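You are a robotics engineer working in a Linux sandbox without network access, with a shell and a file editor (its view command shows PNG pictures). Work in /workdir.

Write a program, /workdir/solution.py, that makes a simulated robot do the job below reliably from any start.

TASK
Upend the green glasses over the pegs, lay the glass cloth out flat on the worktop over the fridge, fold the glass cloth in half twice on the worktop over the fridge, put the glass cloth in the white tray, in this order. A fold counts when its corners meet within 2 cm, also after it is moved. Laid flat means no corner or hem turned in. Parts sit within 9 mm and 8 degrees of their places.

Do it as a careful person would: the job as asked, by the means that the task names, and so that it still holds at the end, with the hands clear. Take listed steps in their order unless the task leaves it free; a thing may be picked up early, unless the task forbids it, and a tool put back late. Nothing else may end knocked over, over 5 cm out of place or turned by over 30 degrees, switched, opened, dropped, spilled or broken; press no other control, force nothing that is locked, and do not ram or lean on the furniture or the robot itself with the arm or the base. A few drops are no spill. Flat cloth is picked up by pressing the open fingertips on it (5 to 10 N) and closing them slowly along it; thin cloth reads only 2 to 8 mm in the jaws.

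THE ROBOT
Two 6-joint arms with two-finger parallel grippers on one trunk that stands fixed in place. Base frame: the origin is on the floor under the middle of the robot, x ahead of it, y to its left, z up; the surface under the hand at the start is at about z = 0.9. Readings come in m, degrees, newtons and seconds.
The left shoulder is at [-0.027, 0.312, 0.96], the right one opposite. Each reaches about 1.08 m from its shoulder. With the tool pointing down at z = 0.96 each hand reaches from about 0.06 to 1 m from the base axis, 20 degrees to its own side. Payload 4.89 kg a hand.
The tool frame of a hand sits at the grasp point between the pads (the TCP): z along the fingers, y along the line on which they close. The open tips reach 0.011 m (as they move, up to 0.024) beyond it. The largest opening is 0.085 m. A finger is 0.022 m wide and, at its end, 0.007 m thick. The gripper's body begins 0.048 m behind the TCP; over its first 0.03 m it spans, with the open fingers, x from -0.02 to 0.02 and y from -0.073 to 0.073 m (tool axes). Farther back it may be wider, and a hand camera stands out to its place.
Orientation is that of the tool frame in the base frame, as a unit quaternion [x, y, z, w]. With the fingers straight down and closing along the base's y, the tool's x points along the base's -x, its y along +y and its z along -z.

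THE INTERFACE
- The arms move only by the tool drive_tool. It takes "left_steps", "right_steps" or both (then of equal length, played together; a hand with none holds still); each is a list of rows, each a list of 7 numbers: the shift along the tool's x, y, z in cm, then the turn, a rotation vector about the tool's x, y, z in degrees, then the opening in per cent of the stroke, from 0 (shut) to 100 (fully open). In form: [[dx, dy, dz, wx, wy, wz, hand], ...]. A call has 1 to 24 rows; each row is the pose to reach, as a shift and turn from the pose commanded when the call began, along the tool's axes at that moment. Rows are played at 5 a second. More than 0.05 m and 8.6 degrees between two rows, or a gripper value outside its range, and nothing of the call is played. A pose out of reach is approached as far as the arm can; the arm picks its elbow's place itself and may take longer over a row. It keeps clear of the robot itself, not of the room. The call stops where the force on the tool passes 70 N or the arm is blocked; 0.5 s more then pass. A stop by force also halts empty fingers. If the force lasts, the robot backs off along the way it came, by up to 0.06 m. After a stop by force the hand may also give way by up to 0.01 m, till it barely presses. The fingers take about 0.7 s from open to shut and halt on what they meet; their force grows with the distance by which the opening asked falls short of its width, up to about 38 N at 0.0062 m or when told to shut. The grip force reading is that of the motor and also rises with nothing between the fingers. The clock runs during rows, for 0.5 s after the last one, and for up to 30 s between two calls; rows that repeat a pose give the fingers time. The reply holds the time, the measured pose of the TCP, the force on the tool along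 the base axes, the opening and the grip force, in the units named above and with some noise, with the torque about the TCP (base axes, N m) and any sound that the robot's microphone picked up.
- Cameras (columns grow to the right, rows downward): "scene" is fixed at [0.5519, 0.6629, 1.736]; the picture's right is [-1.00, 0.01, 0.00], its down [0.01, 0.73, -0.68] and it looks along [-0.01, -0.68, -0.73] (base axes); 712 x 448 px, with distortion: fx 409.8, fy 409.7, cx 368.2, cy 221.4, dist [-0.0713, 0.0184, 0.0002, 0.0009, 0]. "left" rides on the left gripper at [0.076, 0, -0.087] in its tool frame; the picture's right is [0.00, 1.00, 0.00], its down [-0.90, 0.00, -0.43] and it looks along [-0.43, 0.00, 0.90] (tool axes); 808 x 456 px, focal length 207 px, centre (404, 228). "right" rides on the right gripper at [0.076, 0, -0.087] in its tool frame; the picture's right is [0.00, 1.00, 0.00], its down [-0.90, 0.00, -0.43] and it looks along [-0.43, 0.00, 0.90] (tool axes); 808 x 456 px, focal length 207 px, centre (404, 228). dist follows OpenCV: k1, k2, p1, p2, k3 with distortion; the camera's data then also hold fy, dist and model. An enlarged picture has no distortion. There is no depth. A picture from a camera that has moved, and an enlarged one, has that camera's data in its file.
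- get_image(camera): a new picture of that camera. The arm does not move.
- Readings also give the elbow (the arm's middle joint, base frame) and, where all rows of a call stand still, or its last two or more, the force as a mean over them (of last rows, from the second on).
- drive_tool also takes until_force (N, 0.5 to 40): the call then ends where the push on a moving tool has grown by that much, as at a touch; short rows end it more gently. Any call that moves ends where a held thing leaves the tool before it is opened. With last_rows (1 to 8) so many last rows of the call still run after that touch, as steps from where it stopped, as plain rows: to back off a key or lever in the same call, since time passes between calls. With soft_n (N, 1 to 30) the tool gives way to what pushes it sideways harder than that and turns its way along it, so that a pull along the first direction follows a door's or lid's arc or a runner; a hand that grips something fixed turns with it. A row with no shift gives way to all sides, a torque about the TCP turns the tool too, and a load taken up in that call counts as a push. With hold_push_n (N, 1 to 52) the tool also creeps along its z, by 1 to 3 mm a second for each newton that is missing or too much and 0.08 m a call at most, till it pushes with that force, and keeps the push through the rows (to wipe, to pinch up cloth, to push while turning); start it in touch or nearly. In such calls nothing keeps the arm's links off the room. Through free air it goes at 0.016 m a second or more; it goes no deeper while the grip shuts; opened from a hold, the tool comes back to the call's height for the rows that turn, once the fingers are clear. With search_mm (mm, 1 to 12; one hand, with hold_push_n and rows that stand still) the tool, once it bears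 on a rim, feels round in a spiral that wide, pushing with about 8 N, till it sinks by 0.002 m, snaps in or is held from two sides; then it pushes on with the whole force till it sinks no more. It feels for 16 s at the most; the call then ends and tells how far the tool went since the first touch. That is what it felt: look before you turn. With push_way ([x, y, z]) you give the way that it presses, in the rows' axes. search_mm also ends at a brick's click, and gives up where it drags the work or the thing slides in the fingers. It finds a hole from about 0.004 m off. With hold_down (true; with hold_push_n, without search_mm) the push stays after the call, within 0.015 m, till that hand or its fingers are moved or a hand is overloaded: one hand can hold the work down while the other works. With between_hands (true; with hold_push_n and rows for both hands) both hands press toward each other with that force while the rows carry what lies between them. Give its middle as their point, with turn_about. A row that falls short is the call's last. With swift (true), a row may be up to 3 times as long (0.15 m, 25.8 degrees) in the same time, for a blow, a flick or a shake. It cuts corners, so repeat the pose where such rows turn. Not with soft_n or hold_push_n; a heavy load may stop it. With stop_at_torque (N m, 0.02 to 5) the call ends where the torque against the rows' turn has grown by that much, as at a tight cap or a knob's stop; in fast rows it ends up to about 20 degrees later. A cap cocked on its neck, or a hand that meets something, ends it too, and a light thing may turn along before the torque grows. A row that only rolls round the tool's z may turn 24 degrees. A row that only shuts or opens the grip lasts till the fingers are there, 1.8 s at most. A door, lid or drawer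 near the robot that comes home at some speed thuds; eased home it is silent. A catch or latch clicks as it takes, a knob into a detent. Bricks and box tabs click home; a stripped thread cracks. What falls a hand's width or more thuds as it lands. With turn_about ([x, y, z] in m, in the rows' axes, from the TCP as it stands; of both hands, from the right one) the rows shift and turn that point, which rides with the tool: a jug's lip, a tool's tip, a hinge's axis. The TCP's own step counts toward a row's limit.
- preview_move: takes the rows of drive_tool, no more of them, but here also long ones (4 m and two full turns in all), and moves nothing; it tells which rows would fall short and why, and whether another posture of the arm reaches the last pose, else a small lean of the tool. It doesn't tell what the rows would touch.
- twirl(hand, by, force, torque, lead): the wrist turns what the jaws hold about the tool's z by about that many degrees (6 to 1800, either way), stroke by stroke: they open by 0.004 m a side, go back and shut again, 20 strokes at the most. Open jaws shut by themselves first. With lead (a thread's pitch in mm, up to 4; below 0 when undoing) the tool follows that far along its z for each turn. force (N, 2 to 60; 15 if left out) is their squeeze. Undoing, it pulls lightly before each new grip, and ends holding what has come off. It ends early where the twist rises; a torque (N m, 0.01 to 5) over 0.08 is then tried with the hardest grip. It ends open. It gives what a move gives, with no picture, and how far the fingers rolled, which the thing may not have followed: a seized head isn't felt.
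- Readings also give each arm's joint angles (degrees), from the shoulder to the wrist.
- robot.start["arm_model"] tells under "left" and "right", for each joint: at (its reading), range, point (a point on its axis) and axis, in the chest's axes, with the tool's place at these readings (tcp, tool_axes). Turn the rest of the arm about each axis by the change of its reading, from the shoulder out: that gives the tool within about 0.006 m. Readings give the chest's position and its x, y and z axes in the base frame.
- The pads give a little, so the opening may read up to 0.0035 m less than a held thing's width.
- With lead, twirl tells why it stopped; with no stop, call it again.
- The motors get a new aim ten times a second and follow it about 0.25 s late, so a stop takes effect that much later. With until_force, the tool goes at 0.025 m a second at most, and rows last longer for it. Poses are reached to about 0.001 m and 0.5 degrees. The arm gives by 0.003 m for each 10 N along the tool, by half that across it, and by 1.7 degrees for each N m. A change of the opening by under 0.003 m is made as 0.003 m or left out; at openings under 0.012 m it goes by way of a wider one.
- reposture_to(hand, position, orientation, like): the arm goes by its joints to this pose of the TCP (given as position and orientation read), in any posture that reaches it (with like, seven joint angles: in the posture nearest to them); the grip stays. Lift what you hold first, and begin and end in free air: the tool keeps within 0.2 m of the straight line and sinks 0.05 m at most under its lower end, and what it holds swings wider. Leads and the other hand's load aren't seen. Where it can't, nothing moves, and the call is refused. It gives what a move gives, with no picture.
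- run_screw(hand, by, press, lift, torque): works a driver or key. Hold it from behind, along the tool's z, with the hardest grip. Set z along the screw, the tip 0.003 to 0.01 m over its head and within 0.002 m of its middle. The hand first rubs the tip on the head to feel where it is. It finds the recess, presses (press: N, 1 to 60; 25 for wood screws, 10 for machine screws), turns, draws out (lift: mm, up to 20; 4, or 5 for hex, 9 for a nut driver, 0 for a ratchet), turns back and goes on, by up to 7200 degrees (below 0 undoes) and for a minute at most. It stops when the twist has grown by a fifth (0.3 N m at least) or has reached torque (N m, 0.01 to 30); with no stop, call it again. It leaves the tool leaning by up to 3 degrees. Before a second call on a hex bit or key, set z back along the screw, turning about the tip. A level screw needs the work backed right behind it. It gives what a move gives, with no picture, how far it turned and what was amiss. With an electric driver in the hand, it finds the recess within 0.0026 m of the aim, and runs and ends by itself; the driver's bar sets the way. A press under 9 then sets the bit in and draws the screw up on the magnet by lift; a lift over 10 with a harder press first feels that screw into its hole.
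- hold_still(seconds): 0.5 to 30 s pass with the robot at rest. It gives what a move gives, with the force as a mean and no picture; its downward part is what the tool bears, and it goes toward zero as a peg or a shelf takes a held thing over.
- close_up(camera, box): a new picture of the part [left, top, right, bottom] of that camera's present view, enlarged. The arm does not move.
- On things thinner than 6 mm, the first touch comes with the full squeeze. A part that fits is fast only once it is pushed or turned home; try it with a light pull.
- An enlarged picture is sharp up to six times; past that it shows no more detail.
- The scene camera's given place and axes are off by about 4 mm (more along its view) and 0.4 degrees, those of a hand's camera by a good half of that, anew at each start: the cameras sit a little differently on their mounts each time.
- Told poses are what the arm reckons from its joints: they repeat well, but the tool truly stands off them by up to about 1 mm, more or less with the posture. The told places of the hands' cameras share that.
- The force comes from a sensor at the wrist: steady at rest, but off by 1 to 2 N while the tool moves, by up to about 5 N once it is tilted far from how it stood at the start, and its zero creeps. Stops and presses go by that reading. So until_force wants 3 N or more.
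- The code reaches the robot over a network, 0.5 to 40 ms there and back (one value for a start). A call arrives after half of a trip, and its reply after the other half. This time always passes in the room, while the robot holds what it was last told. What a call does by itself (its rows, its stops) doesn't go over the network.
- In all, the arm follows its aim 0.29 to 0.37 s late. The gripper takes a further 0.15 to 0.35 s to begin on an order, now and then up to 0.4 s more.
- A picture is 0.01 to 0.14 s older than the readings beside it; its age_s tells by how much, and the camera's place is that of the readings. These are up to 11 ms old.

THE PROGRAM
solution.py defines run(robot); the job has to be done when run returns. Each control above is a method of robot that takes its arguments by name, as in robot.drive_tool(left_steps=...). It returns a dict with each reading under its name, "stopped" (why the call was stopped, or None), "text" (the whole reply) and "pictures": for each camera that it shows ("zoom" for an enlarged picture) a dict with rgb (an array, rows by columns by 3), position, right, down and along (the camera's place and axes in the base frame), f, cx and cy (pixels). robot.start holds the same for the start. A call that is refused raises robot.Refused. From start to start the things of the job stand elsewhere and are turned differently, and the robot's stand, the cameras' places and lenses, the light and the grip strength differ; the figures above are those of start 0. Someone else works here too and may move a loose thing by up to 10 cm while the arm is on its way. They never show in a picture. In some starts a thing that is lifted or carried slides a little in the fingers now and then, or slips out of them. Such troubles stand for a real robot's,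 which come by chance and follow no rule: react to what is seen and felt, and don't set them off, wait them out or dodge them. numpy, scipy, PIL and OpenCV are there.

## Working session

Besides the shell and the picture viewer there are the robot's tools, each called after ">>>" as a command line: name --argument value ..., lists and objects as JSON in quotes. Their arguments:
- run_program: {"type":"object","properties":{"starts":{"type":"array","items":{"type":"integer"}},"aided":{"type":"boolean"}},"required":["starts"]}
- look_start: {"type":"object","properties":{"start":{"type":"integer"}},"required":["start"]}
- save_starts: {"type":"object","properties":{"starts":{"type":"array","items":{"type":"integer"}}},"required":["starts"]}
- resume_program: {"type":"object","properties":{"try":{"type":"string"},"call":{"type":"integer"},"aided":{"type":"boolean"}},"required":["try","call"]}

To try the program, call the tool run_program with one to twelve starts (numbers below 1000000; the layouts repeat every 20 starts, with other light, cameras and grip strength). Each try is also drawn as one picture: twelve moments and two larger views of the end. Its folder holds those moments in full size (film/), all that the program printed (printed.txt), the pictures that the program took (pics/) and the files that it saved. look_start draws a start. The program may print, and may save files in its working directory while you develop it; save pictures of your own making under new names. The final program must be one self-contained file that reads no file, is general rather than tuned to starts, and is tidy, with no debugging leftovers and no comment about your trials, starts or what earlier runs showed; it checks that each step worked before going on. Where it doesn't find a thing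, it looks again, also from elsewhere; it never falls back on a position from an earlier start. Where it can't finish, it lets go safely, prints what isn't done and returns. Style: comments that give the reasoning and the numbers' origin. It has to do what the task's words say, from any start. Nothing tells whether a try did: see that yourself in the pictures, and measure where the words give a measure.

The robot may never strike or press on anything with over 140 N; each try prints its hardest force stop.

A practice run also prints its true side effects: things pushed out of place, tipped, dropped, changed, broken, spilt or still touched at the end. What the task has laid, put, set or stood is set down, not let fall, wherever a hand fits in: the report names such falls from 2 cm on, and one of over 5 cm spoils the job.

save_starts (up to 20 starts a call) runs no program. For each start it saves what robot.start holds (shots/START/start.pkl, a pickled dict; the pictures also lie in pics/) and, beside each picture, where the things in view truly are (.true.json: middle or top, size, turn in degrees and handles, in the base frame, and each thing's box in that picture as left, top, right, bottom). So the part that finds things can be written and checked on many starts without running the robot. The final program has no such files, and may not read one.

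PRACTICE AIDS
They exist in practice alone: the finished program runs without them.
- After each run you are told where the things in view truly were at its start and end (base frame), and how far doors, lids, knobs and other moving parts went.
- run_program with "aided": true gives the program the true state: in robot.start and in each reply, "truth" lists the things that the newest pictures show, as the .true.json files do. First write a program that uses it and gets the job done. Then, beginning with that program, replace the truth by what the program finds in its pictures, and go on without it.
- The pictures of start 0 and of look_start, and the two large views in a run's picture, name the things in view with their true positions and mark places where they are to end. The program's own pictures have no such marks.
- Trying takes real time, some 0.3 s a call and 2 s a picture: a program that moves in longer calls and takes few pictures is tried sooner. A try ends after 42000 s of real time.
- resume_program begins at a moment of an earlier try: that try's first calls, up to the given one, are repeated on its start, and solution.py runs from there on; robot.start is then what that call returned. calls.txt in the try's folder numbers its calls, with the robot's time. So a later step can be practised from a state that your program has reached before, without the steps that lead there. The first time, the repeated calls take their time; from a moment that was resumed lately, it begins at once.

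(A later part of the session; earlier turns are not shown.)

```bash
cd /workdir && cat src/c_sight.py src/d_glass.py exp/dev.py
```

```text
class Map:
    """A level patch of the room as a raster: rows run along x, columns along y."""

    def __init__(self, xs, ys, cell=0.001):
        self.origin, self.cell = np.array([xs[0], ys[0]], float), cell
        self.xy = np.stack(np.meshgrid(np.arange(*xs, cell), np.arange(*ys, cell), indexing="ij"), -1)

    @classmethod
    def around(cls, xy, half, cell=0.001):
        return cls((xy[0] - half, xy[0] + half), (xy[1] - half, xy[1] + half), cell)

    def places(self, cells):
        return self.origin + self.cell * np.asarray(cells, float)

    def disc(self, radius):
        size = 2 * round(radius / self.cell) + 1
        return cv2.getStructuringElement(cv2.MORPH_ELLIPSE, (size, size))


def against_wood(picture):
    """How much yellower and how much redder than the bare worktop each pixel is, whatever the light's colour."""
    places = Map((FRONT_EDGE + 0.02, 0.98), (-0.56, 0.38), 0.005).xy
    yellow, red = [picture.sample(tone, places, TABLE) for tone in picture.tones[1:]]
    # The wood is the reddest large surface; the cloth may cover more than half of what is seen.
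    wood = red >= np.nanpercentile(red, 65) if np.isfinite(red).any() else np.ones(red.shape, bool)
    return picture.tones[1] - np.median(yellow[wood]), picture.tones[2] - np.median(red[wood])


def paleness(picture):
    """0 on the wood and about 1 on the cloth and the tray, which are 0.25 less yellow."""
    return against_wood(picture)[0] / -0.25


def greenness(picture):
    """0 on the wood, the cloth and the wall; 1 where green glass adds 0.2 of yellow over red."""
    yellow, red = against_wood(picture)
    return (yellow - red) / 0.2


class Box:
    """Where a box-shaped thing stands. `size` is its length, its width and the levels of its top and its widest part's foot."""

    def __init__(self, size, x, y, yaw):
        self.size, self.middle, self.yaw = size, np.array([x, y], float), yaw
        self.axes = np.array([heading(yaw)[:2], heading(yaw + 90)[:2]])

    def covers(self, xy, margin):
        return (np.abs((xy - self.middle) @ self.axes.T) < np.array(self.size[:2]) / 2 + margin).all(-1)

    def peg(self, index):
        return self.middle + PEG_STEPS[index] * self.axes[0]

    def contrast(self, views):
        """The mean step across its outline in the views (picture, image that is 1 on the thing), side by side."""
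        steps = []
        for axis, sign in itertools.product((0, 1), (1, -1)):
            out, half = sign * self.axes[axis], self.size[axis] / 2
            edge = self.middle + half * out + np.linspace(-0.42, 0.42, 24)[:, None] * self.size[1 - axis] * self.axes[1 - axis]
            probes = edge + np.array([-0.005, -0.003, -0.001, 0.001, 0.003, 0.005])[:, None, None] * out
            for picture, image in views:
                faces_camera = (picture.p[:2] - self.middle) @ out > half
                seen = picture.sample(image, probes, self.size[3 if faces_camera else 2])
                steps.append(np.nan_to_num(seen[:3].mean(0) - seen[3:].mean(0)).mean())
        return float(np.mean(steps))


def find_box(views, size, area, yaws, known):
    """The box whose outline stands out best. One that is `known` stays unless another place fits clearly better."""
    with np.errstate(invalid="ignore"):
        layers = np.array([picture.sample(image, area.xy, size[2]) for picture, image in views])
        plan = np.nan_to_num(np.nansum(layers - 0.5, 0) / np.isfinite(layers).sum(0)).astype(np.float32)
    patch, options = Map.around((0, 0), 0.2, area.cell).xy + area.cell / 2, []
    for yaw in yaws:
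        inner, outline, outer = [Box(size, 0, 0, yaw).covers(patch, margin) for margin in (-0.016, 0, 0.016)]
        fit = cv2.filter2D(plan, -1, (2.0 * outline - inner - outer).astype(np.float32), borderType=cv2.BORDER_CONSTANT)
        options.append((fit.max(), *area.places(np.unravel_index(fit.argmax(), fit.shape)), yaw))
    start = np.array(max(options)[1:])
    best = optimize.minimize(lambda place: -Box(size, *place).contrast(views), start, method="Nelder-Mead",
                             options={"initial_simplex": start + np.eye(4, 3) * (0.004, 0.004, 1.5), "maxfev": 120})
    found = Box(size, *best.x)
    if known is not None and (-best.fun < max(0.2, 2 * known.contrast(views)) or norm(found.middle - known.middle) < 0.012):
        return known
    return found if -best.fun > 0.2 else None


def find_board(pictures, known=None):
    """The peg board is 0.09 yellower than the worktop; what lies behind glass tells nothing."""
    views = []
    for picture in pictures:
        yellow, red = against_wood(picture)
        views.append((picture, np.where(red < -0.1, np.nan, np.clip(yellow / 0.09, 0, 1))))
    return find_box(views, BOARD, Map((0.55, 1.06), (-0.6, 0.15), 0.004), range(-130, -49, 4), known)


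def find_tray(pictures, known=None):
    views = [(picture, np.clip(paleness(picture), 0, 1)) for picture in pictures]
    return find_box(views, TRAY, Map((FRONT_EDGE, 0.85), (SIDE_WALL, -0.15), 0.004), range(-32, 33, 4), known)


def find_glasses(pictures, board, least=0.42):
    """Where glasses stand upright: their rims are thin dark rings with green inside, 0.14 m over the worktop."""
    area, found = Map((0.4, 0.9), (SIDE_WALL, 0.15)), []
    radius = np.linalg.norm(Map.around((0, 0), 0.0305).xy + 0.0005, axis=-1)

    def mean_over(weights, image):
        plan = np.nan_to_num(picture.sample(image, area.xy, TABLE + GLASS_HEIGHT))
        return cv2.filter2D(plan, -1, (weights / weights.sum()).astype(np.float32), borderType=cv2.BORDER_CONSTANT)

    for picture in pictures:
        dark = np.minimum(cv2.morphologyEx(picture.tones[0], cv2.MORPH_BLACKHAT, np.ones((7, 7), np.uint8)) / 0.12, 1)
        off = np.abs(radius - RIM_RADIUS)
        fit = mean_over(off < 0.001, dark) - mean_over((off > 0.003) & (off < 0.006), dark)
        green = mean_over(radius < RIM_RADIUS, np.clip(greenness(picture), 0, 2))
        for cell in np.argwhere((fit > least) & (green > 0.4) & (fit == ndimage.maximum_filter(fit, 31))):
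            if not board.covers(area.places(cell), 0.012):
                found.append((fit[tuple(cell)], area.places(cell)))
    glasses = []
    for fit, xy in sorted(found, key=lambda item: -item[0]):
        if all(norm(xy - other) > 2 * GLASS_RADIUS - 0.004 for other in glasses):
            glasses.append(xy)
            FITS.append(fit)  # dev
    return glasses
FITS = []  # dev


def outline_of(mask, area):
    """The outline of a mask's largest patch, anticlockwise from above, in metres."""
    contours = cv2.findContours(mask.astype(np.uint8), cv2.RETR_EXTERNAL, cv2.CHAIN_APPROX_NONE)[0]
    if not contours:
        return None
    points = area.places(max(contours, key=cv2.contourArea)[:, 0, ::-1])
    return points if cv2.contourArea(points.astype(np.float32), True) > 0 else points[::-1]


def line_through(points):
    along_x, along_y, x, y = cv2.fitLine(points.astype(np.float32), cv2.DIST_L1, 0, 1e-4, 1e-3).ravel()
    return np.array([x, y], float), np.array([along_x, along_y], float)


def cross(a, b):
    return a[..., 0] * b[..., 1] - a[..., 1] * b[..., 0]


class Corner:
    """A corner's tip and the heading into it; its first edge lies clockwise of the second, by `angle`.

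    `free` is how far both edges run straight, which tells how much of it lies open.
    """

    def __init__(self, tip_xy, inward, angle=90.0, long_first=None, free=0.0):
        self.p, self.heading, self.angle = np.array(tip_xy[:2], float), inward, angle
        self.long_first, self.free, self.inward = long_first, free, heading(inward)[:2]

    def edge(self, first):
        return self.heading + (-0.5 if first else 0.5) * self.angle

    def moved(self, tip_xy):
        return Corner(tip_xy, self.heading, self.angle, self.long_first, self.free)


def true_corner(outline, index, pictures):
    """The cloth's own corner at this point of its outline, or None where folds make the bend.

    The red lines are 40 mm apart. One runs along each long edge, and the first cross line lies 20 mm
    from the short edge: so the lines tell an own corner, and which of its edges is the long one.
    """
    point, reach = outline[index], np.arange(7, 36)
    lines = [line_through(outline[(index + s * reach) % len(outline)]) for s in (1, -1)]
    u, v = [way * np.sign(way @ (on - point)) for on, way in lines]
    angle = math.degrees(math.atan2(cross(u, v), u @ v))
    if not 62 < angle < 118:
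        return None
    meet = lines[0][0] + u * cross(lines[1][0] - lines[0][0], v) / cross(u, v)
    if norm(meet - point) > 0.011:
        return None
    steps = np.arange(0.006, 0.05, 0.001)
    patch = meet + steps[:, None, None] * u + steps[None, :, None] * v
    for picture in sorted(pictures, key=lambda picture: norm(picture.p[:2] - point)):
        red = picture.sample(picture.tones[2], patch, TABLE + 0.002)
        if np.isnan(red).any():
            continue
        # Along each edge: how much redder it gets about 20 mm from the corner than about 40 mm from it.
        first, second = [np.mean(band[np.abs(steps - 0.02) < 0.007].max(0) - band[np.abs(steps - 0.04) < 0.007].max(0))
                         for band in (red[:, steps < 0.034], red.T[:, steps < 0.034])]
        if first * second < 0 and min(abs(first), abs(second)) > 0.045:
            edges = [outline[(index + s * np.arange(7, 90)) % len(outline)] - meet for s in (1, -1)]
            free = min((edge @ way)[np.cumsum(np.abs(cross(edge, way)) > 0.007) == 0].max(initial=0)
                       for edge, way in zip(edges, (u, v)))
            return Corner((meet + point) / 2, bearing(u + v), angle, bool(first > 0), free)
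    return None


class Sheet:
    """The cloth as it lies: its outline, the box round it, and those of its own corners that lie open."""

    def __init__(self, outline, pictures):
        self.outline, self.pictures = outline, pictures
        self.area = cv2.contourArea(outline.astype(np.float32))
        middle, _, angle = cv2.minAreaRect(outline.astype(np.float32))
        self.middle, self.yaw = np.array(middle, float), (angle + 45) % 90 - 45
        # Anticlockwise: near left, near right, far right, far left.
        self.ends = [Corner(outline[np.argmin(outline @ heading(inward)[:2])], inward)
                     for inward in self.yaw - 45 + 90 * np.arange(4)]
        self.sides = np.array([norm(self.ends[(i + 1) % 4].p - self.ends[i].p) for i in range(4)])
        ahead, behind = np.roll(outline, -18, 0) - outline, np.roll(outline, 18, 0) - outline
        bend = np.arctan2(cross(ahead, behind), (ahead * behind).sum(1)) % (2 * math.pi)
        sharp = np.flatnonzero((bend < math.radians(130)) & (bend == ndimage.minimum_filter1d(bend, 41, mode="wrap")))
        self.corners = []
        for corner in filter(None, (true_corner(outline, i, pictures) for i in sharp)):
            if all(norm(corner.p - known.p) > 0.02 for known in self.corners):
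                self.corners.append(corner)

    def is_flat(self):
        """All four corners lie open, and no hem is turned in: the outline keeps to their straight joins."""
        corners = np.array([end.p for end in self.ends])
        dents = [cv2.pointPolygonTest(corners.astype(np.float32), tuple(map(float, p)), True) for p in self.outline[::5]]
        print("   dent", round(1000 * max(dents)), round(1000 * min(dents)))  # dev
        return (len(self.corners) == 4 and self.area > 0.925 * CLOTH_LENGTH * CLOTH_WIDTH and max(dents) < 0.02
                and (corners > (0.325, -0.235)).all() and (corners < (0.815, 0.355)).all())


def pale_outline(pictures, area, without=None):
    """The largest pale patch in the first picture; the others fill its blind spots and rule out the lamp's glare."""
    views = [picture.sample(paleness(picture), area.xy, TABLE + 0.002) for picture in pictures]
    pale, possible = views[0], np.ones(area.xy.shape[:2], bool) if without is None else ~without
    for view in views[1:]:
        possible &= cv2.dilate((~(view < 0.55)).astype(np.uint8), area.disc(0.004)) > 0
        pale = np.where(np.isnan(pale), view, pale)
    mask = cv2.morphologyEx(((pale > 0.55) & possible).astype(np.uint8), cv2.MORPH_CLOSE, area.disc(0.002))
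    outline = outline_of(cv2.morphologyEx(mask, cv2.MORPH_OPEN, area.disc(0.002)), area)
    return outline if outline is not None and len(outline) > 100 else None


# One hand cannot upend a glass between its neighbours and the wall. So the right hand lifts it by its
# top, the left one takes its middle here and rolls it over, and the right one takes it back by its foot.
# At this height the turning glass and both hands pass over any glass that still stands.
MEETING = Pose([0.55, -0.02, 1.125], down(-70, 52))
UPWARD = -MEETING.R[:, 0]
MEETING_AXES = np.array([MEETING.R[:, 1], np.cross(UPWARD, MEETING.R[:, 1]), UPWARD]).T
# From these two places the right hand's camera sees every rim from nearly above, and the whole board.
GLASS_LOOKOUTS = Pose([0.63, -0.19, 1.23], down()), Pose([0.73, -0.41, 1.21], down())
# 10 mm under the glass's width gives the full squeeze, and little to undo if nothing is there.
GRIP_OPENING = 0.038


def meeting(lean, off=0.0):
    """The right hand at the upper end of the glass whose middle is at the meeting place, or `off` it."""
    return Pose(MEETING.p + UPWARD * (GLASS_HEIGHT / 2 - GRIP_DEPTH + off), MEETING_AXES @ down(0, lean))


def rolled(degrees):
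    return Pose(MEETING.p, MEETING.R @ spin(Z, -degrees))


class GlassWork:
    """Upends the glasses over the pegs."""

    def __init__(self, body):
        self.body, self.board, self.filled, self.standing = body, None, [], []
        self.hub_joints = body.arms["right"].solve(stack([Pose(HUB, down())]), body.joints("right")[None])[0][0]

    @functools.cache
    def approaches(self, post, opening, leans=LEANS):
        return Approaches(self.body.arms["right"], self.hub_joints, post, post[2], opening, leans)

    @staticmethod
    def post(xy, level):
        """A glass as (x, y, top), rounded to 4 mm so that the ways worked out for it serve again after the next look."""
        return (*np.round(xy / 0.004) * 0.004, level + GLASS_HEIGHT)

    def upended(self):
        return [self.post(self.board.peg(j), BOARD_TOP) for j in self.filled]

    def holds(self, side):
        return GRIP_OPENING + 0.003 < self.body.width(side) < 2 * GLASS_RADIUS + 0.006

    def check_hold(self, side):
        if not self.holds(side):
            raise Trouble("the %s hand holds no glass" % side)

    def grip(self, side):
        self.body.jaws(4, **{side: GRIP_OPENING})
        self.check_hold(side)

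    def survey(self):
        """Find the board and the upright glasses, and see that those put on the pegs are there."""
        body, pictures = self.body, []
        body.opening["right"] = 0.0
        for lookout in sorted(GLASS_LOOKOUTS, key=lambda lookout: norm(lookout.p - body.aim["right"].p)):
            body.go(right=lookout)
            pictures.append(body.look("right", [144, 0, 664, 294]))
            dev_glass(body, "survey")  # dev
        self.board = find_board(pictures, self.board)
        if self.board is None:
            raise Trouble("the peg board is not in sight")
        self.standing = find_glasses(pictures, self.board)
        greens = [greenness(picture) for picture in pictures]
        self.filled = [j for j in self.filled if any(
            (picture.sample(green, self.board.peg(j) + 0.01 * RING[None], level) > 1).mean() > 0.5
            for picture, green in zip(pictures, greens) for level in (BOARD_TOP + 0.03, PEG_TOP + 0.02))]
        print("   seen", mm(self.board.middle), round(self.board.yaw, 1), *map(mm, self.standing), self.filled)  # dev

    def take(self, xy, yaw, lean):
        """Lift a glass by its top, looking twice on the way down. False if it no longer stands there."""
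        body, R = self.body, down(yaw, lean)
        body.opening["right"] = TAKE_OPENING
        for height in (CARRY, TABLE + GLASS_HEIGHT + 0.05):
            body.go(right=Pose(at(xy, height), R))
            near = [seen for seen in find_glasses([body.look("right")], self.board, 0.28) if norm(seen - xy) < 0.012]
            dev_glass(body, "hover")  # dev
            if not near:
                body.go(right=Pose(at(xy, CARRY), R))
                return False
            # From low down a leaning hand sees the rim too flatly to place it better.
            xy = near[0] if height == CARRY else xy
        on = Pose(at(xy, TABLE + GLASS_HEIGHT - GRIP_DEPTH), R)
        if body.play(body.tracks({"right": [on]}, 0.01), until_force=6):
            raise Trouble("the fingers met something above the glass")
        self.grip("right")
        body.go(right=[on.shifted(0.02 * Z), Pose(at(xy, CARRY), R), Pose(HUB, down(0, lean))])
        self.check_hold("right")
        return True

    def turn_over(self, lean, new_lean):
        body = self.body
        body.go(right=[meeting(lean, 0.03), meeting(lean)])
        body.go(step=0.025, left=MEETING)
        self.grip("left")
        body.jaws(right=TAKE_OPENING)
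        body.go(right=[meeting(lean, 0.09), meeting(new_lean, 0.09)])
        body.go(turn=15, left=[rolled(90), rolled(180)])
        self.check_hold("left")
        body.look("right"); dev_glass(body, "rolled")  # dev
        body.go(step=0.02, right=meeting(new_lean))
        self.grip("right")
        body.jaws(left=TAKE_OPENING)
        body.go(left=rolled(180).back(0.12))
        body.go(turn=15, left=[rolled(90).back(0.12), MEETING.back(0.12)])

    def put(self, peg, lean):
        """Lower the glass over a peg till it stands on the board."""
        body, others = self.body, [self.post(xy, TABLE) for xy in self.standing]
        body.go(right=[meeting(lean, 0.03), Pose(HUB, down(0, lean))])
        for _ in range(4):
            board, pictures = self.board, [body.look("right")]
            dev_glass(body, "hub")  # dev
            yaw = self.approaches(self.post(board.peg(peg), BOARD_TOP), LEAVE_OPENING, (lean,)).best(others + self.upended())[2]
            over = Pose(at(board.peg(peg), CARRY), down(yaw, lean))
            body.go(right=over)
            self.check_hold("right")
            self.board = find_board(pictures + [body.look("right")], board)
            dev_glass(body, "over peg")  # dev
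            if self.board is board:
                seat = BOARD_TOP + GLASS_HEIGHT - GRIP_DEPTH
                # The glass may have slid up to 25 mm either way in the fingers; a touch above that is the peg's head.
                body.go(right=Pose(at(over.p, seat + PEG_TOP - BOARD_TOP + 0.025), over.R))
                touched = body.play(body.tracks({"right": [Pose(at(over.p, seat - 0.03), over.R)]}, 0.005), until_force=5)
                print("   seat", round(1000 * (body.pose("right").p[2] - seat)), body.force("right"), bool(touched))  # dev
                if touched and self.holds("right") and body.pose("right").p[2] < seat + 0.03:
                    body.jaws(right=LEAVE_OPENING)
                    self.filled.append(peg)
                    body.go(right=over)
                    return
            body.go(right=[over, Pose(HUB, down(0, lean))])
        raise Trouble("the glass does not go over its peg")

    def upend_one(self):
        free = [j for j in range(len(PEG_STEPS)) if j not in self.filled]
        glasses = [self.post(xy, TABLE) for xy in self.standing]
        pegs = [self.post(self.board.peg(j), BOARD_TOP) for j in free]
        takes = [self.approaches(post, TAKE_OPENING) for post in glasses]
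        puts = [self.approaches(post, LEAVE_OPENING) for post in pegs]
        i, j = plan_order(takes, puts, glasses, pegs, self.upended())
        others = glasses[:i] + glasses[i + 1:] + self.upended()
        (_, gap, yaw, lean), new_lean = takes[i].best(others), puts[j].best(others)[3]
        print("glass", mm(self.standing[i]), round(gap, 3), yaw, lean, "peg", free[j], np.array(puts[j].best(others)[1:]))  # dev
        if self.take(self.standing.pop(i), yaw, lean):
            self.turn_over(lean, new_lean)
            self.put(free[j], new_lean)

    def upend_all(self):
        body = self.body
        body.opening["left"] = TAKE_OPENING
        body.go(left=[Pose([0.45, 0.2, 1.22], down(-30, 20)), MEETING.back(0.12)])
        for _ in range(10):
            self.survey()
            if not self.standing or len(self.filled) == len(PEG_STEPS):
                break
            self.upend_one()
        body.go(left=[Pose([0.45, 0.2, 1.22], down(-30, 20)), LOOKOUTS["left"]])


import pickle
np.set_printoptions(precision=3, suppress=True, linewidth=200)
def mm(p): return '('+','.join(f'{v*1000:.0f}' for v in p)+')'
def things(r):
    T=r.get('truth',[]); return T['things'] if isinstance(T,dict) else T
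def dev(b,n='',crops=()):
    for s in crops: b.look(s,[264,160,544,318])
    if 'truth' in b.last: b.note(b.robot.get_image(camera='scene'))
    t=[t for t in things(b.last) if t['name']=='glass cloth']
    print(f"{b.last['time']:.0f} {n}",*[f"{s[0].upper()}{mm(b.fingertips(s)-TABLE*Z)}w{b.width(s)*1000:.0f}" for s in SIDES],*(['T',t[0]['lies_open'],*[mm(np.array(c)-TABLE*Z) for c in t[0]['own_corners']],gaps(t[0]['own_corners'])] if t else []))
def gaps(C):
    C=np.array(C); d=lambda i,j: round(1000*norm(C[i]-C[j]))
    return f"G {d(0,1)} {d(3,2)} all {max(d(i,j) for i in range(4) for j in range(i))}" if max(d(0,1),d(3,2))<100 else ''
def peek(b,S):
    for e in S.ends:
        s='left' if e.p[1]>.04 else 'right'; u,v=S.pictures[SIDES.index(s)].pixels(at(e.p+.025*e.inward,TABLE))*460/808+(174,10)
        u,v=np.clip(u,70,738),np.clip(v,40,416); b.look(s,[u-68,v-38,u+68,v+38])
def dev_sheet(b,S):
    print('   S',round(S.area/.44/.32,3),mm(S.sides),*[f"{mm(c.p)}{c.heading:.0f}{'L' if c.long_first else 'S'}{c.free*1000:.0f}" for c in S.corners]); dev(b,'survey')
def resumed(robot):
    if 'arm_model' not in robot.start:
        s=pickle.load(open('/workdir/shots/0/start.pkl','rb'))
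        robot.start={**s,**robot.hold_still(seconds=0.5)}
    b=Body(robot); b.note(robot.get_image(camera='scene')); return b
class FakeTray:
    middle=np.array([.454,-.483]); yaw=-1
    def covers(s,xy,m): return (np.abs(xy[...,0]-.454)<.1325+m)&(np.abs(xy[...,1]+.483)<.1+m)
POSTS0=[(.817,-.118,1.056),(.838,-.186,1.056),(.862,-.252,1.056)]
import json,builtins
LOG=open('log.txt','w'); _tr=open('truth.jsonl','w')
def print(*a): builtins.print(*a,file=LOG,flush=True)
def say(*a): builtins.print(*a,flush=True); print(*a)
def dev_glass(b,n):
    T=things(b.last); _tr.write(json.dumps(dict(n=n,t=b.last['time'],things=[t for t in T if 'juice' in t['name'] or 'peg' in t['name'] or t['name']=='white tray'],L=[b.pose('left').p.tolist(),b.pose('left').R.tolist(),b.width('left')],R=[b.pose('right').p.tolist(),b.pose('right').R.tolist(),b.width('right')]))+'\n'); _tr.flush()
    s='left' if n=='rolled' else 'right'; P=b.pose(s)
    G=sorted([t for t in T if 'juice' in t['name']],key=lambda t:norm(np.array(t['centre'])-P.p))
    print(f"{b.last['time']:.0f} {n} w {b.width('left')*1000:.0f} {b.width('right')*1000:.0f}",*([mm(P.R.T@(np.array(G[0]['centre'])-P.p)),'tilt',G[0]['tilt']] if G and n!='survey' else []))
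```

>>> run_program --starts '[0,1,2,3,4,5,6,7,8,9,10,11]' --aided true

```text
start 0: the program ran to its end; ended at 112 s after 61 calls; force stops 0; side effects: pegs glass0 is still touched; picture: runs/036_start0/film.png
truly, at the start (base frame, m): peg board middle [0.861, -0.254, 0.947], turned -72.0 degrees; green juice glass middle [0.638, -0.128, 0.97], turned -93.0 degrees; green juice glass middle [0.671, -0.285, 0.97], turned -112.0 degrees; green juice glass middle [0.689, -0.37, 0.97], turned -83.0 degrees; green juice glass middle [0.68, -0.442, 0.97], turned -90.0 degrees; green juice glass middle [0.675, -0.522, 0.97], turned -99.0 degrees; glass cloth middle [0.473, -0.271, 0.916], its own corners [[0.364, -0.347, 0.901], [0.594, -0.361, 0.903], [0.588, -0.199, 0.901], [0.357, -0.215, 0.901]], 28% lying open; worktop over the fridge top [0.57, 0.06, 0.9], turned -90.0 degrees; cloth tray top [0.454, -0.483, 0.904], turned -1.0 degrees; white tray middle [0.454, -0.483, 0.915], turned -1.0 degrees
truly, at the end (base frame, m): peg board middle [0.861, -0.254, 0.947], turned -72.0 degrees; green juice glass middle [0.902, -0.392, 1.126], turned -85.0 degrees; green juice glass middle [0.671, -0.285, 0.97], turned -112.0 degrees; green juice glass middle [0.904, -0.392, 0.986], turned -27.0 degrees; green juice glass middle [0.68, -0.442, 0.97], turned -90.0 degrees; green juice glass middle [0.675, -0.522, 0.97], turned -99.0 degrees; glass cloth middle [0.473, -0.271, 0.916], its own corners [[0.364, -0.347, 0.901], [0.594, -0.361, 0.903], [0.588, -0.199, 0.901], [0.357, -0.215, 0.901]], 28% lying open; worktop over the fridge top [0.57, 0.06, 0.9], turned -90.0 degrees; cloth tray top [0.454, -0.483, 0.904], turned -1.0 degrees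; fridge wall switch middle [1.084, 0.0, 1.125], turned to -0.0 degrees (shut 0.0, open 14.0)
truly, parts that move: kitchen scale tare button slides from 0 (shut) to 2 (open) mm: -0 at the start, -0 to -0 on the way, -0 at the end; fridge wall switch turns from 0 (shut) to 14 (open) degrees: -0 at the start, -0 to -0 on the way, -0 at the end
grip (90, 0.014, 0.044)
TROUBLE Trouble('the right hand fell short') 112

start 1: the program ran to its end; ended at 473 s after 264 calls; force stops 0; side effects: glass cloth is still touched; picture: runs/036_start1/film.png
truly, at the start (base frame, m): peg board middle [0.844, -0.355, 0.947], turned -86.0 degrees; green juice glass middle [0.727, -0.176, 0.97], turned -108.0 degrees; green juice glass middle [0.656, -0.282, 0.97], turned -66.0 degrees; green juice glass middle [0.716, -0.363, 0.97], turned -56.0 degrees; green juice glass middle [0.658, -0.448, 0.97], turned -85.0 degrees; green juice glass middle [0.699, -0.54, 0.97], turned -74.0 degrees; glass cloth middle [0.473, -0.271, 0.916], its own corners [[0.364, -0.347, 0.901], [0.594, -0.361, 0.903], [0.588, -0.199, 0.901], [0.357, -0.215, 0.901]], 28% lying open; worktop over the fridge top [0.57, 0.06, 0.9], turned -90.0 degrees; cloth tray top [0.477, -0.482, 0.904], turned 2.0 degrees; white tray middle [0.477, -0.482, 0.915], turned 2.0 degrees
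truly, at the end (base frame, m): peg board middle [0.844, -0.355, 0.947], turned -86.0 degrees; green juice glass middle [0.841, -0.286, 0.986], turned -143.0 degrees; green juice glass middle [0.836, -0.215, 0.986], turned 177.0 degrees; green juice glass middle [0.856, -0.495, 0.986], turned -174.0 degrees; green juice glass middle [0.851, -0.424, 0.986], turned 155.0 degrees; green juice glass middle [0.845, -0.355, 0.986], turned 103.0 degrees; glass cloth middle [0.555, 0.106, 0.901], its own corners [[0.394, 0.334, 0.903], [0.403, -0.097, 0.909], [0.702, -0.115, 0.907], [0.696, 0.308, 0.901]], 100% lying open; worktop over the fridge top [0.57, 0.06, 0.9], turned -90.0 degrees; cloth tray top [0.477, -0.482, 0.904], turned 2.0 degrees; kitchen scale tare button middle [0.864, 0.205, 0.919], slid to -0.0 (shut 0.0, open 0.002); kitchen scale middle [0.95, 0.26, 0.909], turned -90.0 degrees; white tray middle [0.477, -0.482, 0.915], turned 2.0 degrees; fridge wall switch middle [1.084, 0.0, 1.125], turned to -0.0 degrees (shut 0.0, open 14.0)
truly, parts that move: kitchen scale tare button slides from 0 (shut) to 2 (open) mm: -0 at the start, -0 to -0 on the way, -0 at the end; fridge wall switch turns from 0 (shut) to 14 (open) degrees: -0 at the start, -0 to -0 on the way, -0 at the end
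grip (90, 0.014, 0.044)
filled [4, 3, 2, 1, 0] 0
TROUBLE Trouble('the cloth does not come flat') 473

start 2: the program ran to its end; ended at 427 s after 250 calls; force stops 0; side effects: none; picture: runs/036_start2/film.png
truly, at the start (base frame, m): peg board middle [0.879, -0.278, 0.947], turned -88.0 degrees; green juice glass middle [0.625, -0.199, 0.97], turned -111.0 degrees; green juice glass middle [0.644, -0.282, 0.97], turned -70.0 degrees; green juice glass middle [0.738, -0.367, 0.97], turned -104.0 degrees; green juice glass middle [0.681, -0.446, 0.97], turned -92.0 degrees; green juice glass middle [0.687, -0.52, 0.97], turned -72.0 degrees; glass cloth middle [0.473, -0.271, 0.916], its own corners [[0.364, -0.347, 0.901], [0.594, -0.361, 0.903], [0.588, -0.199, 0.901], [0.357, -0.215, 0.901]], 28% lying open; worktop over the fridge top [0.57, 0.06, 0.9], turned -90.0 degrees; cloth tray top [0.485, -0.486, 0.904], turned 4.0 degrees; white tray middle [0.485, -0.486, 0.915], turned 4.0 degrees
truly, at the end (base frame, m): peg board middle [0.879, -0.278, 0.947], turned -88.0 degrees; green juice glass middle [0.881, -0.418, 0.986], turned -139.0 degrees; green juice glass middle [0.878, -0.35, 0.986], turned -169.0 degrees; green juice glass middle [0.875, -0.136, 0.986], turned -66.0 degrees; green juice glass middle [0.875, -0.209, 0.986], turned -67.0 degrees; green juice glass middle [0.878, -0.278, 0.986], turned -96.0 degrees; glass cloth middle [0.537, 0.257, 0.904], its own corners [[0.636, 0.012, 0.901], [0.7, 0.402, 0.906], [0.419, 0.505, 0.901], [0.44, 0.083, 0.901]], 81% lying open; worktop over the fridge top [0.57, 0.06, 0.9], turned -90.0 degrees; cloth tray top [0.485, -0.486, 0.904], turned 4.0 degrees; small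 wine glass middle [0.62, 0.495, 0.976], turned -90.0 degrees; teaspoon middle [0.654, 0.432, 0.907], turned -24.0 degrees; kitchen scale tare button middle [0.864, 0.205, 0.919], slid to -0.0 (shut 0.0, open 0.002); dimpled highball glass middle [0.625, 0.61, 0.968], turned -70.0 degrees; coaster middle [0.765, 0.53, 0.903], turned -82.0 degrees; kitchen scale middle [0.95, 0.26, 0.909], turned -90.0 degrees; mug middle [0.645, 0.725, 0.947], turned -160.0 degrees
truly, parts that move: kitchen scale tare button slides from 0 (shut) to 2 (open) mm: -0 at the start, -0 to -0 on the way, -0 at the end; fridge wall switch turns from 0 (shut) to 14 (open) degrees: -0 at the start, -0 to -0 on the way, -0 at the end; kettle switch turns from 0 (shut) to 14 (open) degrees: 0 at the start, 0 to 0 on the way, 0 at the end
grip (90, 0.014, 0.044)
filled [4, 0, 1, 3, 2] 0
TROUBLE Trouble('the cloth does not come flat') 427

start 3: the program ran to its end; ended at 111 s after 61 calls; force stops 0; side effects: pegs glass2 is still touched; picture: runs/036_start3/film.png
truly, at the start (base frame, m): peg board middle [0.872, -0.247, 0.947], turned -78.0 degrees; green juice glass middle [0.712, -0.091, 0.97], turned -89.0 degrees; green juice glass middle [0.641, -0.271, 0.97], turned -94.0 degrees; green juice glass middle [0.694, -0.336, 0.97], turned -87.0 degrees; green juice glass middle [0.719, -0.447, 0.97], turned -81.0 degrees; green juice glass middle [0.706, -0.533, 0.97], turned -79.0 degrees; glass cloth middle [0.473, -0.271, 0.916], its own corners [[0.364, -0.347, 0.901], [0.594, -0.361, 0.903], [0.588, -0.199, 0.901], [0.357, -0.215, 0.901]], 28% lying open; worktop over the fridge top [0.57, 0.06, 0.9], turned -90.0 degrees; cloth tray top [0.494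, -0.49, 0.904], turned -1.0 degrees; white tray middle [0.494, -0.49, 0.915], turned -1.0 degrees
truly, at the end (base frame, m): peg board middle [0.872, -0.247, 0.947], turned -78.0 degrees; green juice glass middle [0.9, -0.387, 0.986], turned -91.0 degrees; green juice glass middle [0.641, -0.271, 0.97], turned -94.0 degrees; green juice glass middle [0.897, -0.389, 1.126], turned -123.0 degrees; green juice glass middle [0.719, -0.447, 0.97], turned -81.0 degrees; green juice glass middle [0.706, -0.533, 0.97], turned -79.0 degrees; glass cloth middle [0.473, -0.271, 0.916], its own corners [[0.364, -0.347, 0.901], [0.594, -0.361, 0.903], [0.588, -0.199, 0.901], [0.357, -0.215, 0.901]], 28% lying open; worktop over the fridge top [0.57, 0.06, 0.9], turned -90.0 degrees; cloth tray top [0.494, -0.49, 0.904], turned -1.0 degrees; fridge wall switch middle [1.084, 0.0, 1.125], turned to -0.0 degrees (shut 0.0, open 14.0)
truly, parts that move: fridge wall switch turns from 0 (shut) to 14 (open) degrees: -0 at the start, -0 to -0 on the way, -0 at the end; kitchen scale tare button slides from 0 (shut) to 2 (open) mm: -0 at the start, -0 to -0 on the way, -0 at the end
grip (90, 0.014, 0.044)
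TROUBLE Trouble('the right hand fell short') 111

start 4: the program ran to its end; ended at 205 s after 159 calls; force stops 0; side effects: none; picture: runs/036_start4/film.png
truly, at the start (base frame, m): peg board middle [0.8, -0.303, 0.947], turned -80.0 degrees; green juice glass middle [0.633, -0.139, 0.97], turned -89.0 degrees; green juice glass middle [0.636, -0.252, 0.97], turned -70.0 degrees; green juice glass middle [0.643, -0.331, 0.97], turned -106.0 degrees; green juice glass middle [0.671, -0.433, 0.97], turned -98.0 degrees; green juice glass middle [0.706, -0.538, 0.97], turned -93.0 degrees; glass cloth middle [0.473, -0.271, 0.916], its own corners [[0.364, -0.347, 0.901], [0.594, -0.361, 0.903], [0.588, -0.199, 0.901], [0.357, -0.215, 0.901]], 28% lying open; worktop over the fridge top [0.57, 0.06, 0.9], turned -90.0 degrees; cloth tray top [0.488, -0.484, 0.904], turned 3.0 degrees; white tray middle [0.488, -0.484, 0.915], turned 3.0 degrees
truly, at the end (base frame, m): peg board middle [0.8, -0.303, 0.947], turned -80.0 degrees; green juice glass middle [0.633, -0.139, 0.97], turned -89.0 degrees; green juice glass middle [0.636, -0.252, 0.97], turned -70.0 degrees; green juice glass middle [0.643, -0.331, 0.97], turned -106.0 degrees; green juice glass middle [0.671, -0.433, 0.97], turned -98.0 degrees; green juice glass middle [0.706, -0.538, 0.97], turned -93.0 degrees; glass cloth middle [0.483, -0.071, 0.913], its own corners [[0.366, -0.205, 0.901], [0.599, -0.186, 0.903], [0.6, -0.128, 0.901], [0.359, -0.057, 0.901]], 41% lying open; worktop over the fridge top [0.57, 0.06, 0.9], turned -90.0 degrees; cloth tray top [0.488, -0.484, 0.904], turned 3.0 degrees; white tray middle [0.488, -0.484, 0.915], turned 3.0 degrees
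truly, parts that move: kitchen scale tare button slides from 0 (shut) to 2 (open) mm: -0 at the start, -0 to -0 on the way, -0 at the end
grip (90, 0.014, 0.044)
filled [] 4
TROUBLE Trouble('the cloth does not come flat') 205

start 5: the program ran to its end; ended at 536 s after 296 calls; force stops 0; side effects: none; picture: runs/036_start5/film.png
truly, at the start (base frame, m): peg board middle [0.778, -0.285, 0.947], turned -85.0 degrees; green juice glass middle [0.666, -0.118, 0.97], turned -74.0 degrees; green juice glass middle [0.677, -0.292, 0.97], turned -89.0 degrees; green juice glass middle [0.66, -0.364, 0.97], turned -89.0 degrees; green juice glass middle [0.667, -0.443, 0.97], turned -97.0 degrees; green juice glass middle [0.699, -0.557, 0.97], turned -88.0 degrees; glass cloth middle [0.473, -0.271, 0.916], its own corners [[0.364, -0.347, 0.901], [0.594, -0.36, 0.903], [0.588, -0.198, 0.901], [0.357, -0.215, 0.901]], 28% lying open; worktop over the fridge top [0.57, 0.06, 0.9], turned -90.0 degrees; cloth tray top [0.481, -0.485, 0.904], turned 0.0 degrees; white tray middle [0.481, -0.485, 0.915], turned 0.0 degrees
truly, at the end (base frame, m): peg board middle [0.778, -0.285, 0.947], turned -85.0 degrees; green juice glass middle [0.783, -0.285, 0.986], turned -105.0 degrees; green juice glass middle [0.677, -0.292, 0.97], turned -89.0 degrees; green juice glass middle [0.793, -0.425, 0.986], turned -51.0 degrees; green juice glass middle [0.787, -0.356, 0.986], turned 156.0 degrees; green juice glass middle [0.699, -0.557, 0.97], turned -88.0 degrees; glass cloth middle [0.564, 0.097, 0.903], its own corners [[0.739, -0.104, 0.912], [0.716, 0.293, 0.901], [0.411, 0.306, 0.915], [0.44, -0.122, 0.902]], 92% lying open; worktop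 over the fridge top [0.57, 0.06, 0.9], turned -90.0 degrees; cloth tray top [0.481, -0.485, 0.904], turned 0.0 degrees; teaspoon middle [0.65, 0.415, 0.907], turned -4.0 degrees; kitchen scale tare button middle [0.864, 0.205, 0.919], slid to -0.0 (shut 0.0, open 0.002); small wine glass middle [0.62, 0.495, 0.976], turned -90.0 degrees; kitchen scale middle [0.95, 0.26, 0.909], turned -90.0 degrees; kettle middle [0.93, 0.517, 1.014], turned -90.0 degrees; kettle base middle [0.93, 0.548, 0.911], turned -90.0 degrees; white tray middle [0.481, -0.485, 0.915], turned 0.0 degrees
truly, parts that move: fridge wall switch turns from 0 (shut) to 14 (open) degrees: -0 at the start, -0 to -0 on the way, -0 at the end; kitchen scale tare button slides from 0 (shut) to 2 (open) mm: -0 at the start, -0 to -0 on the way, -0 at the end; kettle switch turns from 0 (shut) to 14 (open) degrees: 0 at the start, 0 to 0 on the way, 0 at the end
grip (0, 0.024, 0.064)
filled [2, 4, 3] 1
TROUBLE Trouble('the cloth does not come flat') 536

start 6: the program ran to its end; ended at 414 s after 249 calls; force stops 0; side effects: none; picture: runs/036_start6/film.png
truly, at the start (base frame, m): peg board middle [0.842, -0.25, 0.947], turned -95.0 degrees; green juice glass middle [0.573, -0.118, 0.97], turned -103.0 degrees; green juice glass middle [0.634, -0.285, 0.97], turned -99.0 degrees; green juice glass middle [0.738, -0.34, 0.97], turned -130.0 degrees; green juice glass middle [0.707, -0.425, 0.97], turned -96.0 degrees; green juice glass middle [0.742, -0.53, 0.97], turned -116.0 degrees; glass cloth middle [0.473, -0.271, 0.916], its own corners [[0.364, -0.347, 0.901], [0.594, -0.36, 0.903], [0.588, -0.198, 0.901], [0.357, -0.215, 0.901]], 28% lying open; worktop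 over the fridge top [0.57, 0.06, 0.9], turned -90.0 degrees; cloth tray top [0.48, -0.478, 0.904], turned 2.0 degrees; white tray middle [0.48, -0.478, 0.915], turned 2.0 degrees
truly, at the end (base frame, m): peg board middle [0.842, -0.25, 0.947], turned -95.0 degrees; green juice glass middle [0.854, -0.114, 0.986], turned -74.0 degrees; green juice glass middle [0.846, -0.184, 0.986], turned 4.0 degrees; green juice glass middle [0.829, -0.394, 0.986], turned -16.0 degrees; green juice glass middle [0.841, -0.255, 0.986], turned -39.0 degrees; green juice glass middle [0.834, -0.323, 0.986], turned -56.0 degrees; glass cloth middle [0.539, 0.264, 0.904], its own corners [[0.656, 0.024, 0.902], [0.703, 0.39, 0.909], [0.424, 0.515, 0.902], [0.433, 0.094, 0.901]], 80% lying open; worktop over the fridge top [0.57, 0.06, 0.9], turned -90.0 degrees; cloth tray top [0.48, -0.478, 0.904], turned 2.0 degrees; small wine glass middle [0.62, 0.495, 0.976], turned -90.0 degrees; teaspoon middle [0.653, 0.431, 0.907], turned -22.0 degrees; kitchen scale tare button middle [0.864, 0.205, 0.919], slid to -0.0 (shut 0.0, open 0.002); dimpled highball glass middle [0.625, 0.61, 0.968], turned -70.0 degrees; coaster middle [0.765, 0.53, 0.903], turned -82.0 degrees; kitchen scale middle [0.95, 0.26, 0.909], turned -90.0 degrees; mug middle [0.645, 0.725, 0.947], turned -160.0 degrees
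truly, parts that move: kitchen scale tare button slides from 0 (shut) to 2 (open) mm: -0 at the start, -0 to -0 on the way, -0 at the end; fridge wall switch turns from 0 (shut) to 14 (open) degrees: -0 at the start, -0 to -0 on the way, -0 at the end; kettle switch turns from 0 (shut) to 14 (open) degrees: 0 at the start, 0 to 0 on the way, 0 at the end
grip (90, 0.014, 0.044)
filled [4, 0, 1, 2, 3] 0
TROUBLE Trouble('the cloth does not come flat') 414

start 7: the program ran to its end; ended at 552 s after 295 calls; force stops 0; side effects: none; picture: runs/036_start7/film.png
truly, at the start (base frame, m): peg board middle [0.789, -0.341, 0.947], turned -89.0 degrees; green juice glass middle [0.657, -0.084, 0.97], turned -127.0 degrees; green juice glass middle [0.692, -0.269, 0.97], turned -107.0 degrees; green juice glass middle [0.696, -0.351, 0.97], turned -88.0 degrees; green juice glass middle [0.704, -0.444, 0.97], turned -85.0 degrees; green juice glass middle [0.676, -0.528, 0.97], turned -77.0 degrees; glass cloth middle [0.473, -0.271, 0.916], its own corners [[0.364, -0.347, 0.901], [0.594, -0.361, 0.903], [0.588, -0.199, 0.901], [0.357, -0.215, 0.901]], 28% lying open; worktop over the fridge top [0.57, 0.06, 0.9], turned -90.0 degrees; cloth tray top [0.496, -0.486, 0.904], turned 0.0 degrees; white tray middle [0.496, -0.486, 0.915], turned 0.0 degrees
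truly, at the end (base frame, m): peg board middle [0.789, -0.341, 0.947], turned -89.0 degrees; green juice glass middle [0.783, -0.202, 0.986], turned -52.0 degrees; green juice glass middle [0.786, -0.343, 0.986], turned -132.0 degrees; green juice glass middle [0.789, -0.414, 0.986], turned 177.0 degrees; green juice glass middle [0.79, -0.482, 0.986], turned 136.0 degrees; green juice glass middle [0.787, -0.271, 0.986], turned 97.0 degrees; glass cloth middle [0.492, 0.092, 0.909], its own corners [[0.636, -0.077, 0.908], [0.501, 0.317, 0.92], [0.572, 0.099, 0.903], [0.555, 0.016, 0.901]], 46% lying open; worktop over the fridge top [0.57, 0.06, 0.9], turned -90.0 degrees; cloth tray top [0.496, -0.486, 0.904], turned 0.0 degrees; teaspoon middle [0.65, 0.415, 0.907], turned -4.0 degrees; small wine glass middle [0.62, 0.495, 0.976], turned -90.0 degrees; white tray middle [0.496, -0.486, 0.915], turned 0.0 degrees; coaster middle [0.765, 0.53, 0.903], turned -82.0 degrees; kitchen scale tare button middle [0.864, 0.205, 0.919], slid to -0.0 (shut 0.0, open 0.002); kettle switch middle [0.834, 0.492, 0.938], turned to 0.0 degrees (shut 0.0, open 14.0)
truly, parts that move: kitchen scale tare button slides from 0 (shut) to 2 (open) mm: -0 at the start, -0 to -0 on the way, -0 at the end; fridge wall switch turns from 0 (shut) to 14 (open) degrees: -0 at the start, -0 to -0 on the way, -0 at the end; kettle switch turns from 0 (shut) to 14 (open) degrees: 0 at the start, 0 to 0 on the way, 0 at the end
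grip (0, 0.024, 0.064)
filled [2, 0, 4, 3, 1] 0
TROUBLE Trouble('the cloth does not come flat') 552

start 8: the program ran to its end; ended at 22 s after 13 calls; force stops 0; side effects: none; picture: runs/036_start8/film.png
truly, at the start (base frame, m): peg board middle [0.878, -0.253, 0.947], turned -71.0 degrees; green juice glass middle [0.691, -0.169, 0.97], turned -112.0 degrees; green juice glass middle [0.734, -0.26, 0.97], turned -104.0 degrees; green juice glass middle [0.724, -0.355, 0.97], turned -76.0 degrees; green juice glass middle [0.701, -0.437, 0.97], turned -95.0 degrees; green juice glass middle [0.667, -0.529, 0.97], turned -84.0 degrees; glass cloth middle [0.473, -0.271, 0.916], its own corners [[0.364, -0.347, 0.901], [0.594, -0.361, 0.903], [0.588, -0.199, 0.901], [0.357, -0.215, 0.901]], 28% lying open; worktop over the fridge top [0.57, 0.06, 0.9], turned -90.0 degrees; cloth tray top [0.484, -0.485, 0.904], turned 3.0 degrees; white tray middle [0.484, -0.485, 0.915], turned 3.0 degrees
truly, at the end (base frame, m): peg board middle [0.878, -0.253, 0.947], turned -71.0 degrees; green juice glass middle [0.69, -0.171, 0.97], turned -114.0 degrees; green juice glass middle [0.734, -0.26, 0.97], turned -104.0 degrees; green juice glass middle [0.724, -0.355, 0.97], turned -76.0 degrees; green juice glass middle [0.701, -0.437, 0.97], turned -95.0 degrees; green juice glass middle [0.667, -0.529, 0.97], turned -84.0 degrees; glass cloth middle [0.473, -0.271, 0.916], its own corners [[0.364, -0.347, 0.901], [0.594, -0.361, 0.903], [0.588, -0.199, 0.901], [0.357, -0.215, 0.901]], 28% lying open; worktop over the fridge top [0.57, 0.06, 0.9], turned -90.0 degrees; cloth tray top [0.484, -0.485, 0.904], turned 3.0 degrees; fridge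 wall switch middle [1.084, 0.0, 1.125], turned to -0.0 degrees (shut 0.0, open 14.0)
truly, parts that move: fridge wall switch turns from 0 (shut) to 14 (open) degrees: -0 at the start, -0 to -0 on the way, -0 at the end; kitchen scale tare button slides from 0 (shut) to 2 (open) mm: -0 at the start, -0 to -0 on the way, -0 at the end
grip (0, 0.024, 0.064)
TROUBLE Trouble('stopped in row 4 (right hand): the held thing left the tool; the commanded pose is now the measured one') 22

start 9: the program ran to its end; ended at 414 s after 240 calls; force stops 0; side effects: none; picture: runs/036_start9/film.png
truly, at the start (base frame, m): peg board middle [0.872, -0.307, 0.947], turned -106.0 degrees; green juice glass middle [0.566, -0.104, 0.97], turned -55.0 degrees; green juice glass middle [0.739, -0.254, 0.97], turned -87.0 degrees; green juice glass middle [0.713, -0.361, 0.97], turned -125.0 degrees; green juice glass middle [0.716, -0.438, 0.97], turned -89.0 degrees; green juice glass middle [0.696, -0.531, 0.97], turned -107.0 degrees; glass cloth middle [0.473, -0.271, 0.916], its own corners [[0.364, -0.347, 0.901], [0.594, -0.361, 0.903], [0.588, -0.199, 0.901], [0.357, -0.215, 0.901]], 28% lying open; worktop over the fridge top [0.57, 0.06, 0.9], turned -90.0 degrees; cloth tray top [0.48, -0.494, 0.904], turned 0.0 degrees; white tray middle [0.48, -0.494, 0.915], turned 0.0 degrees
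truly, at the end (base frame, m): peg board middle [0.872, -0.307, 0.947], turned -106.0 degrees; green juice glass middle [0.907, -0.177, 0.986], turned -128.0 degrees; green juice glass middle [0.83, -0.445, 0.986], turned 177.0 degrees; green juice glass middle [0.85, -0.379, 0.986], turned -35.0 degrees; green juice glass middle [0.888, -0.244, 0.986], turned -100.0 degrees; green juice glass middle [0.868, -0.311, 0.986], turned -71.0 degrees; glass cloth middle [0.594, 0.116, 0.901], its own corners [[0.372, -0.039, 0.917], [0.795, -0.03, 0.905], [0.813, 0.265, 0.909], [0.377, 0.267, 0.901]], 100% lying open; worktop over the fridge top [0.57, 0.06, 0.9], turned -90.0 degrees; cloth tray top [0.48, -0.494, 0.904], turned 0.0 degrees; kitchen scale tare button middle [0.864, 0.205, 0.919], slid to -0.0 (shut 0.0, open 0.002); teaspoon middle [0.65, 0.415, 0.907], turned -4.0 degrees; kitchen scale middle [0.95, 0.26, 0.909], turned -90.0 degrees; kettle switch middle [0.834, 0.492, 0.938], turned to 0.0 degrees (shut 0.0, open 14.0); small wine glass middle [0.62, 0.495, 0.976], turned -90.0 degrees; coaster middle [0.765, 0.53, 0.903], turned -82.0 degrees; kettle middle [0.93, 0.516, 1.014], turned -90.0 degrees
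truly, parts that move: kitchen scale tare button slides from 0 (shut) to 2 (open) mm: -0 at the start, -0 to -0 on the way, -0 at the end; fridge wall switch turns from 0 (shut) to 14 (open) degrees: -0 at the start, -0 to -0 on the way, -0 at the end; kettle switch turns from 0 (shut) to 14 (open) degrees: 0 at the start, 0 to 0 on the way, 0 at the end
grip (90, 0.014, 0.044)
filled [0, 1, 3, 2, 4] 0
TROUBLE Trouble('the cloth does not come flat') 414

start 10: the program ran to its end; ended at 116 s after 61 calls; force stops 0; side effects: pegs glass4 is still touched; picture: runs/036_start10/film.png
truly, at the start (base frame, m): peg board middle [0.865, -0.294, 0.947], turned -70.0 degrees; green juice glass middle [0.641, -0.114, 0.97], turned -64.0 degrees; green juice glass middle [0.642, -0.263, 0.97], turned -109.0 degrees; green juice glass middle [0.711, -0.337, 0.97], turned -89.0 degrees; green juice glass middle [0.715, -0.406, 0.97], turned -101.0 degrees; green juice glass middle [0.67, -0.507, 0.97], turned -129.0 degrees; glass cloth middle [0.473, -0.271, 0.916], its own corners [[0.364, -0.347, 0.901], [0.594, -0.36, 0.903], [0.588, -0.198, 0.901], [0.357, -0.215, 0.901]], 28% lying open; worktop over the fridge top [0.57, 0.06, 0.9], turned -90.0 degrees; cloth tray top [0.471, -0.481, 0.904], turned 0.0 degrees; white tray middle [0.471, -0.481, 0.915], turned 0.0 degrees
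truly, at the end (base frame, m): peg board middle [0.865, -0.294, 0.947], turned -70.0 degrees; green juice glass middle [0.641, -0.114, 0.97], turned -64.0 degrees; green juice glass middle [0.642, -0.263, 0.97], turned -109.0 degrees; green juice glass middle [0.711, -0.337, 0.97], turned -89.0 degrees; green juice glass middle [0.907, -0.426, 0.986], turned 178.0 degrees; green juice glass middle [0.908, -0.425, 1.126], turned -124.0 degrees; glass cloth middle [0.473, -0.271, 0.916], its own corners [[0.364, -0.347, 0.901], [0.594, -0.36, 0.903], [0.588, -0.198, 0.901], [0.357, -0.215, 0.901]], 28% lying open; worktop over the fridge top [0.57, 0.06, 0.9], turned -90.0 degrees; cloth tray top [0.471, -0.481, 0.904], turned 0.0 degrees
truly, parts that move: kitchen scale tare button slides from 0 (shut) to 2 (open) mm: -0 at the start, -0 to -0 on the way, -0 at the end
grip (0, 0.024, 0.064)
TROUBLE Trouble('the right hand fell short') 116

start 11: the program ran to its end; ended at 501 s after 273 calls; force stops 0; side effects: none; picture: runs/036_start11/film.png
truly, at the start (base frame, m): peg board middle [0.834, -0.344, 0.947], turned -92.0 degrees; green juice glass middle [0.662, -0.16, 0.97], turned -101.0 degrees; green juice glass middle [0.689, -0.271, 0.97], turned -104.0 degrees; green juice glass middle [0.657, -0.339, 0.97], turned -89.0 degrees; green juice glass middle [0.727, -0.347, 0.97], turned -86.0 degrees; green juice glass middle [0.73, -0.499, 0.97], turned -121.0 degrees; glass cloth middle [0.473, -0.271, 0.916], its own corners [[0.364, -0.347, 0.901], [0.594, -0.36, 0.903], [0.588, -0.198, 0.901], [0.357, -0.215, 0.901]], 28% lying open; worktop over the fridge top [0.57, 0.06, 0.9], turned -90.0 degrees; cloth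 tray top [0.491, -0.493, 0.904], turned -2.0 degrees; white tray middle [0.491, -0.493, 0.915], turned -2.0 degrees
truly, at the end (base frame, m): peg board middle [0.834, -0.344, 0.947], turned -92.0 degrees; green juice glass middle [0.835, -0.344, 0.986], turned 1.0 degrees; green juice glass middle [0.841, -0.205, 0.986], turned -165.0 degrees; green juice glass middle [0.837, -0.277, 0.986], turned -25.0 degrees; green juice glass middle [0.83, -0.416, 0.986], turned -179.0 degrees; green juice glass middle [0.828, -0.484, 0.986], turned -166.0 degrees; glass cloth middle [0.5, 0.106, 0.915], its own corners [[0.491, -0.016, 0.901], [0.484, 0.312, 0.902], [0.485, 0.047, 0.925], [0.528, 0.201, 0.901]], 26% lying open; worktop over the fridge top [0.57, 0.06, 0.9], turned -90.0 degrees; cloth tray top [0.491, -0.493, 0.904], turned -2.0 degrees; small wine glass middle [0.62, 0.495, 0.976], turned -90.0 degrees; teaspoon middle [0.65, 0.415, 0.907], turned -4.0 degrees; coaster middle [0.765, 0.53, 0.903], turned -82.0 degrees; white tray middle [0.491, -0.493, 0.915], turned -2.0 degrees; kettle switch middle [0.833, 0.493, 0.938], turned to 0.0 degrees (shut 0.0, open 14.0); kitchen scale tare button middle [0.864, 0.205, 0.919], slid to -0.0 (shut 0.0, open 0.002); kettle middle [0.93, 0.517, 1.014], turned -90.0 degrees
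truly, parts that move: kitchen scale tare button slides from 0 (shut) to 2 (open) mm: -0 at the start, -0 to -0 on the way, -0 at the end; fridge wall switch turns from 0 (shut) to 14 (open) degrees: -0 at the start, -0 to -0 on the way, -0 at the end; kettle lid turns from 0 (shut) to 82 (open) degrees: -0 at the start, -0 to -0 on the way, -0 at the end; kettle switch turns from 0 (shut) to 14 (open) degrees: 0 at the start, 0 to 0 on the way, 0 at the end
grip (0, 0.024, 0.064)
filled [0, 1, 4, 3, 2] 0
TROUBLE Trouble('the cloth does not come flat') 501
```

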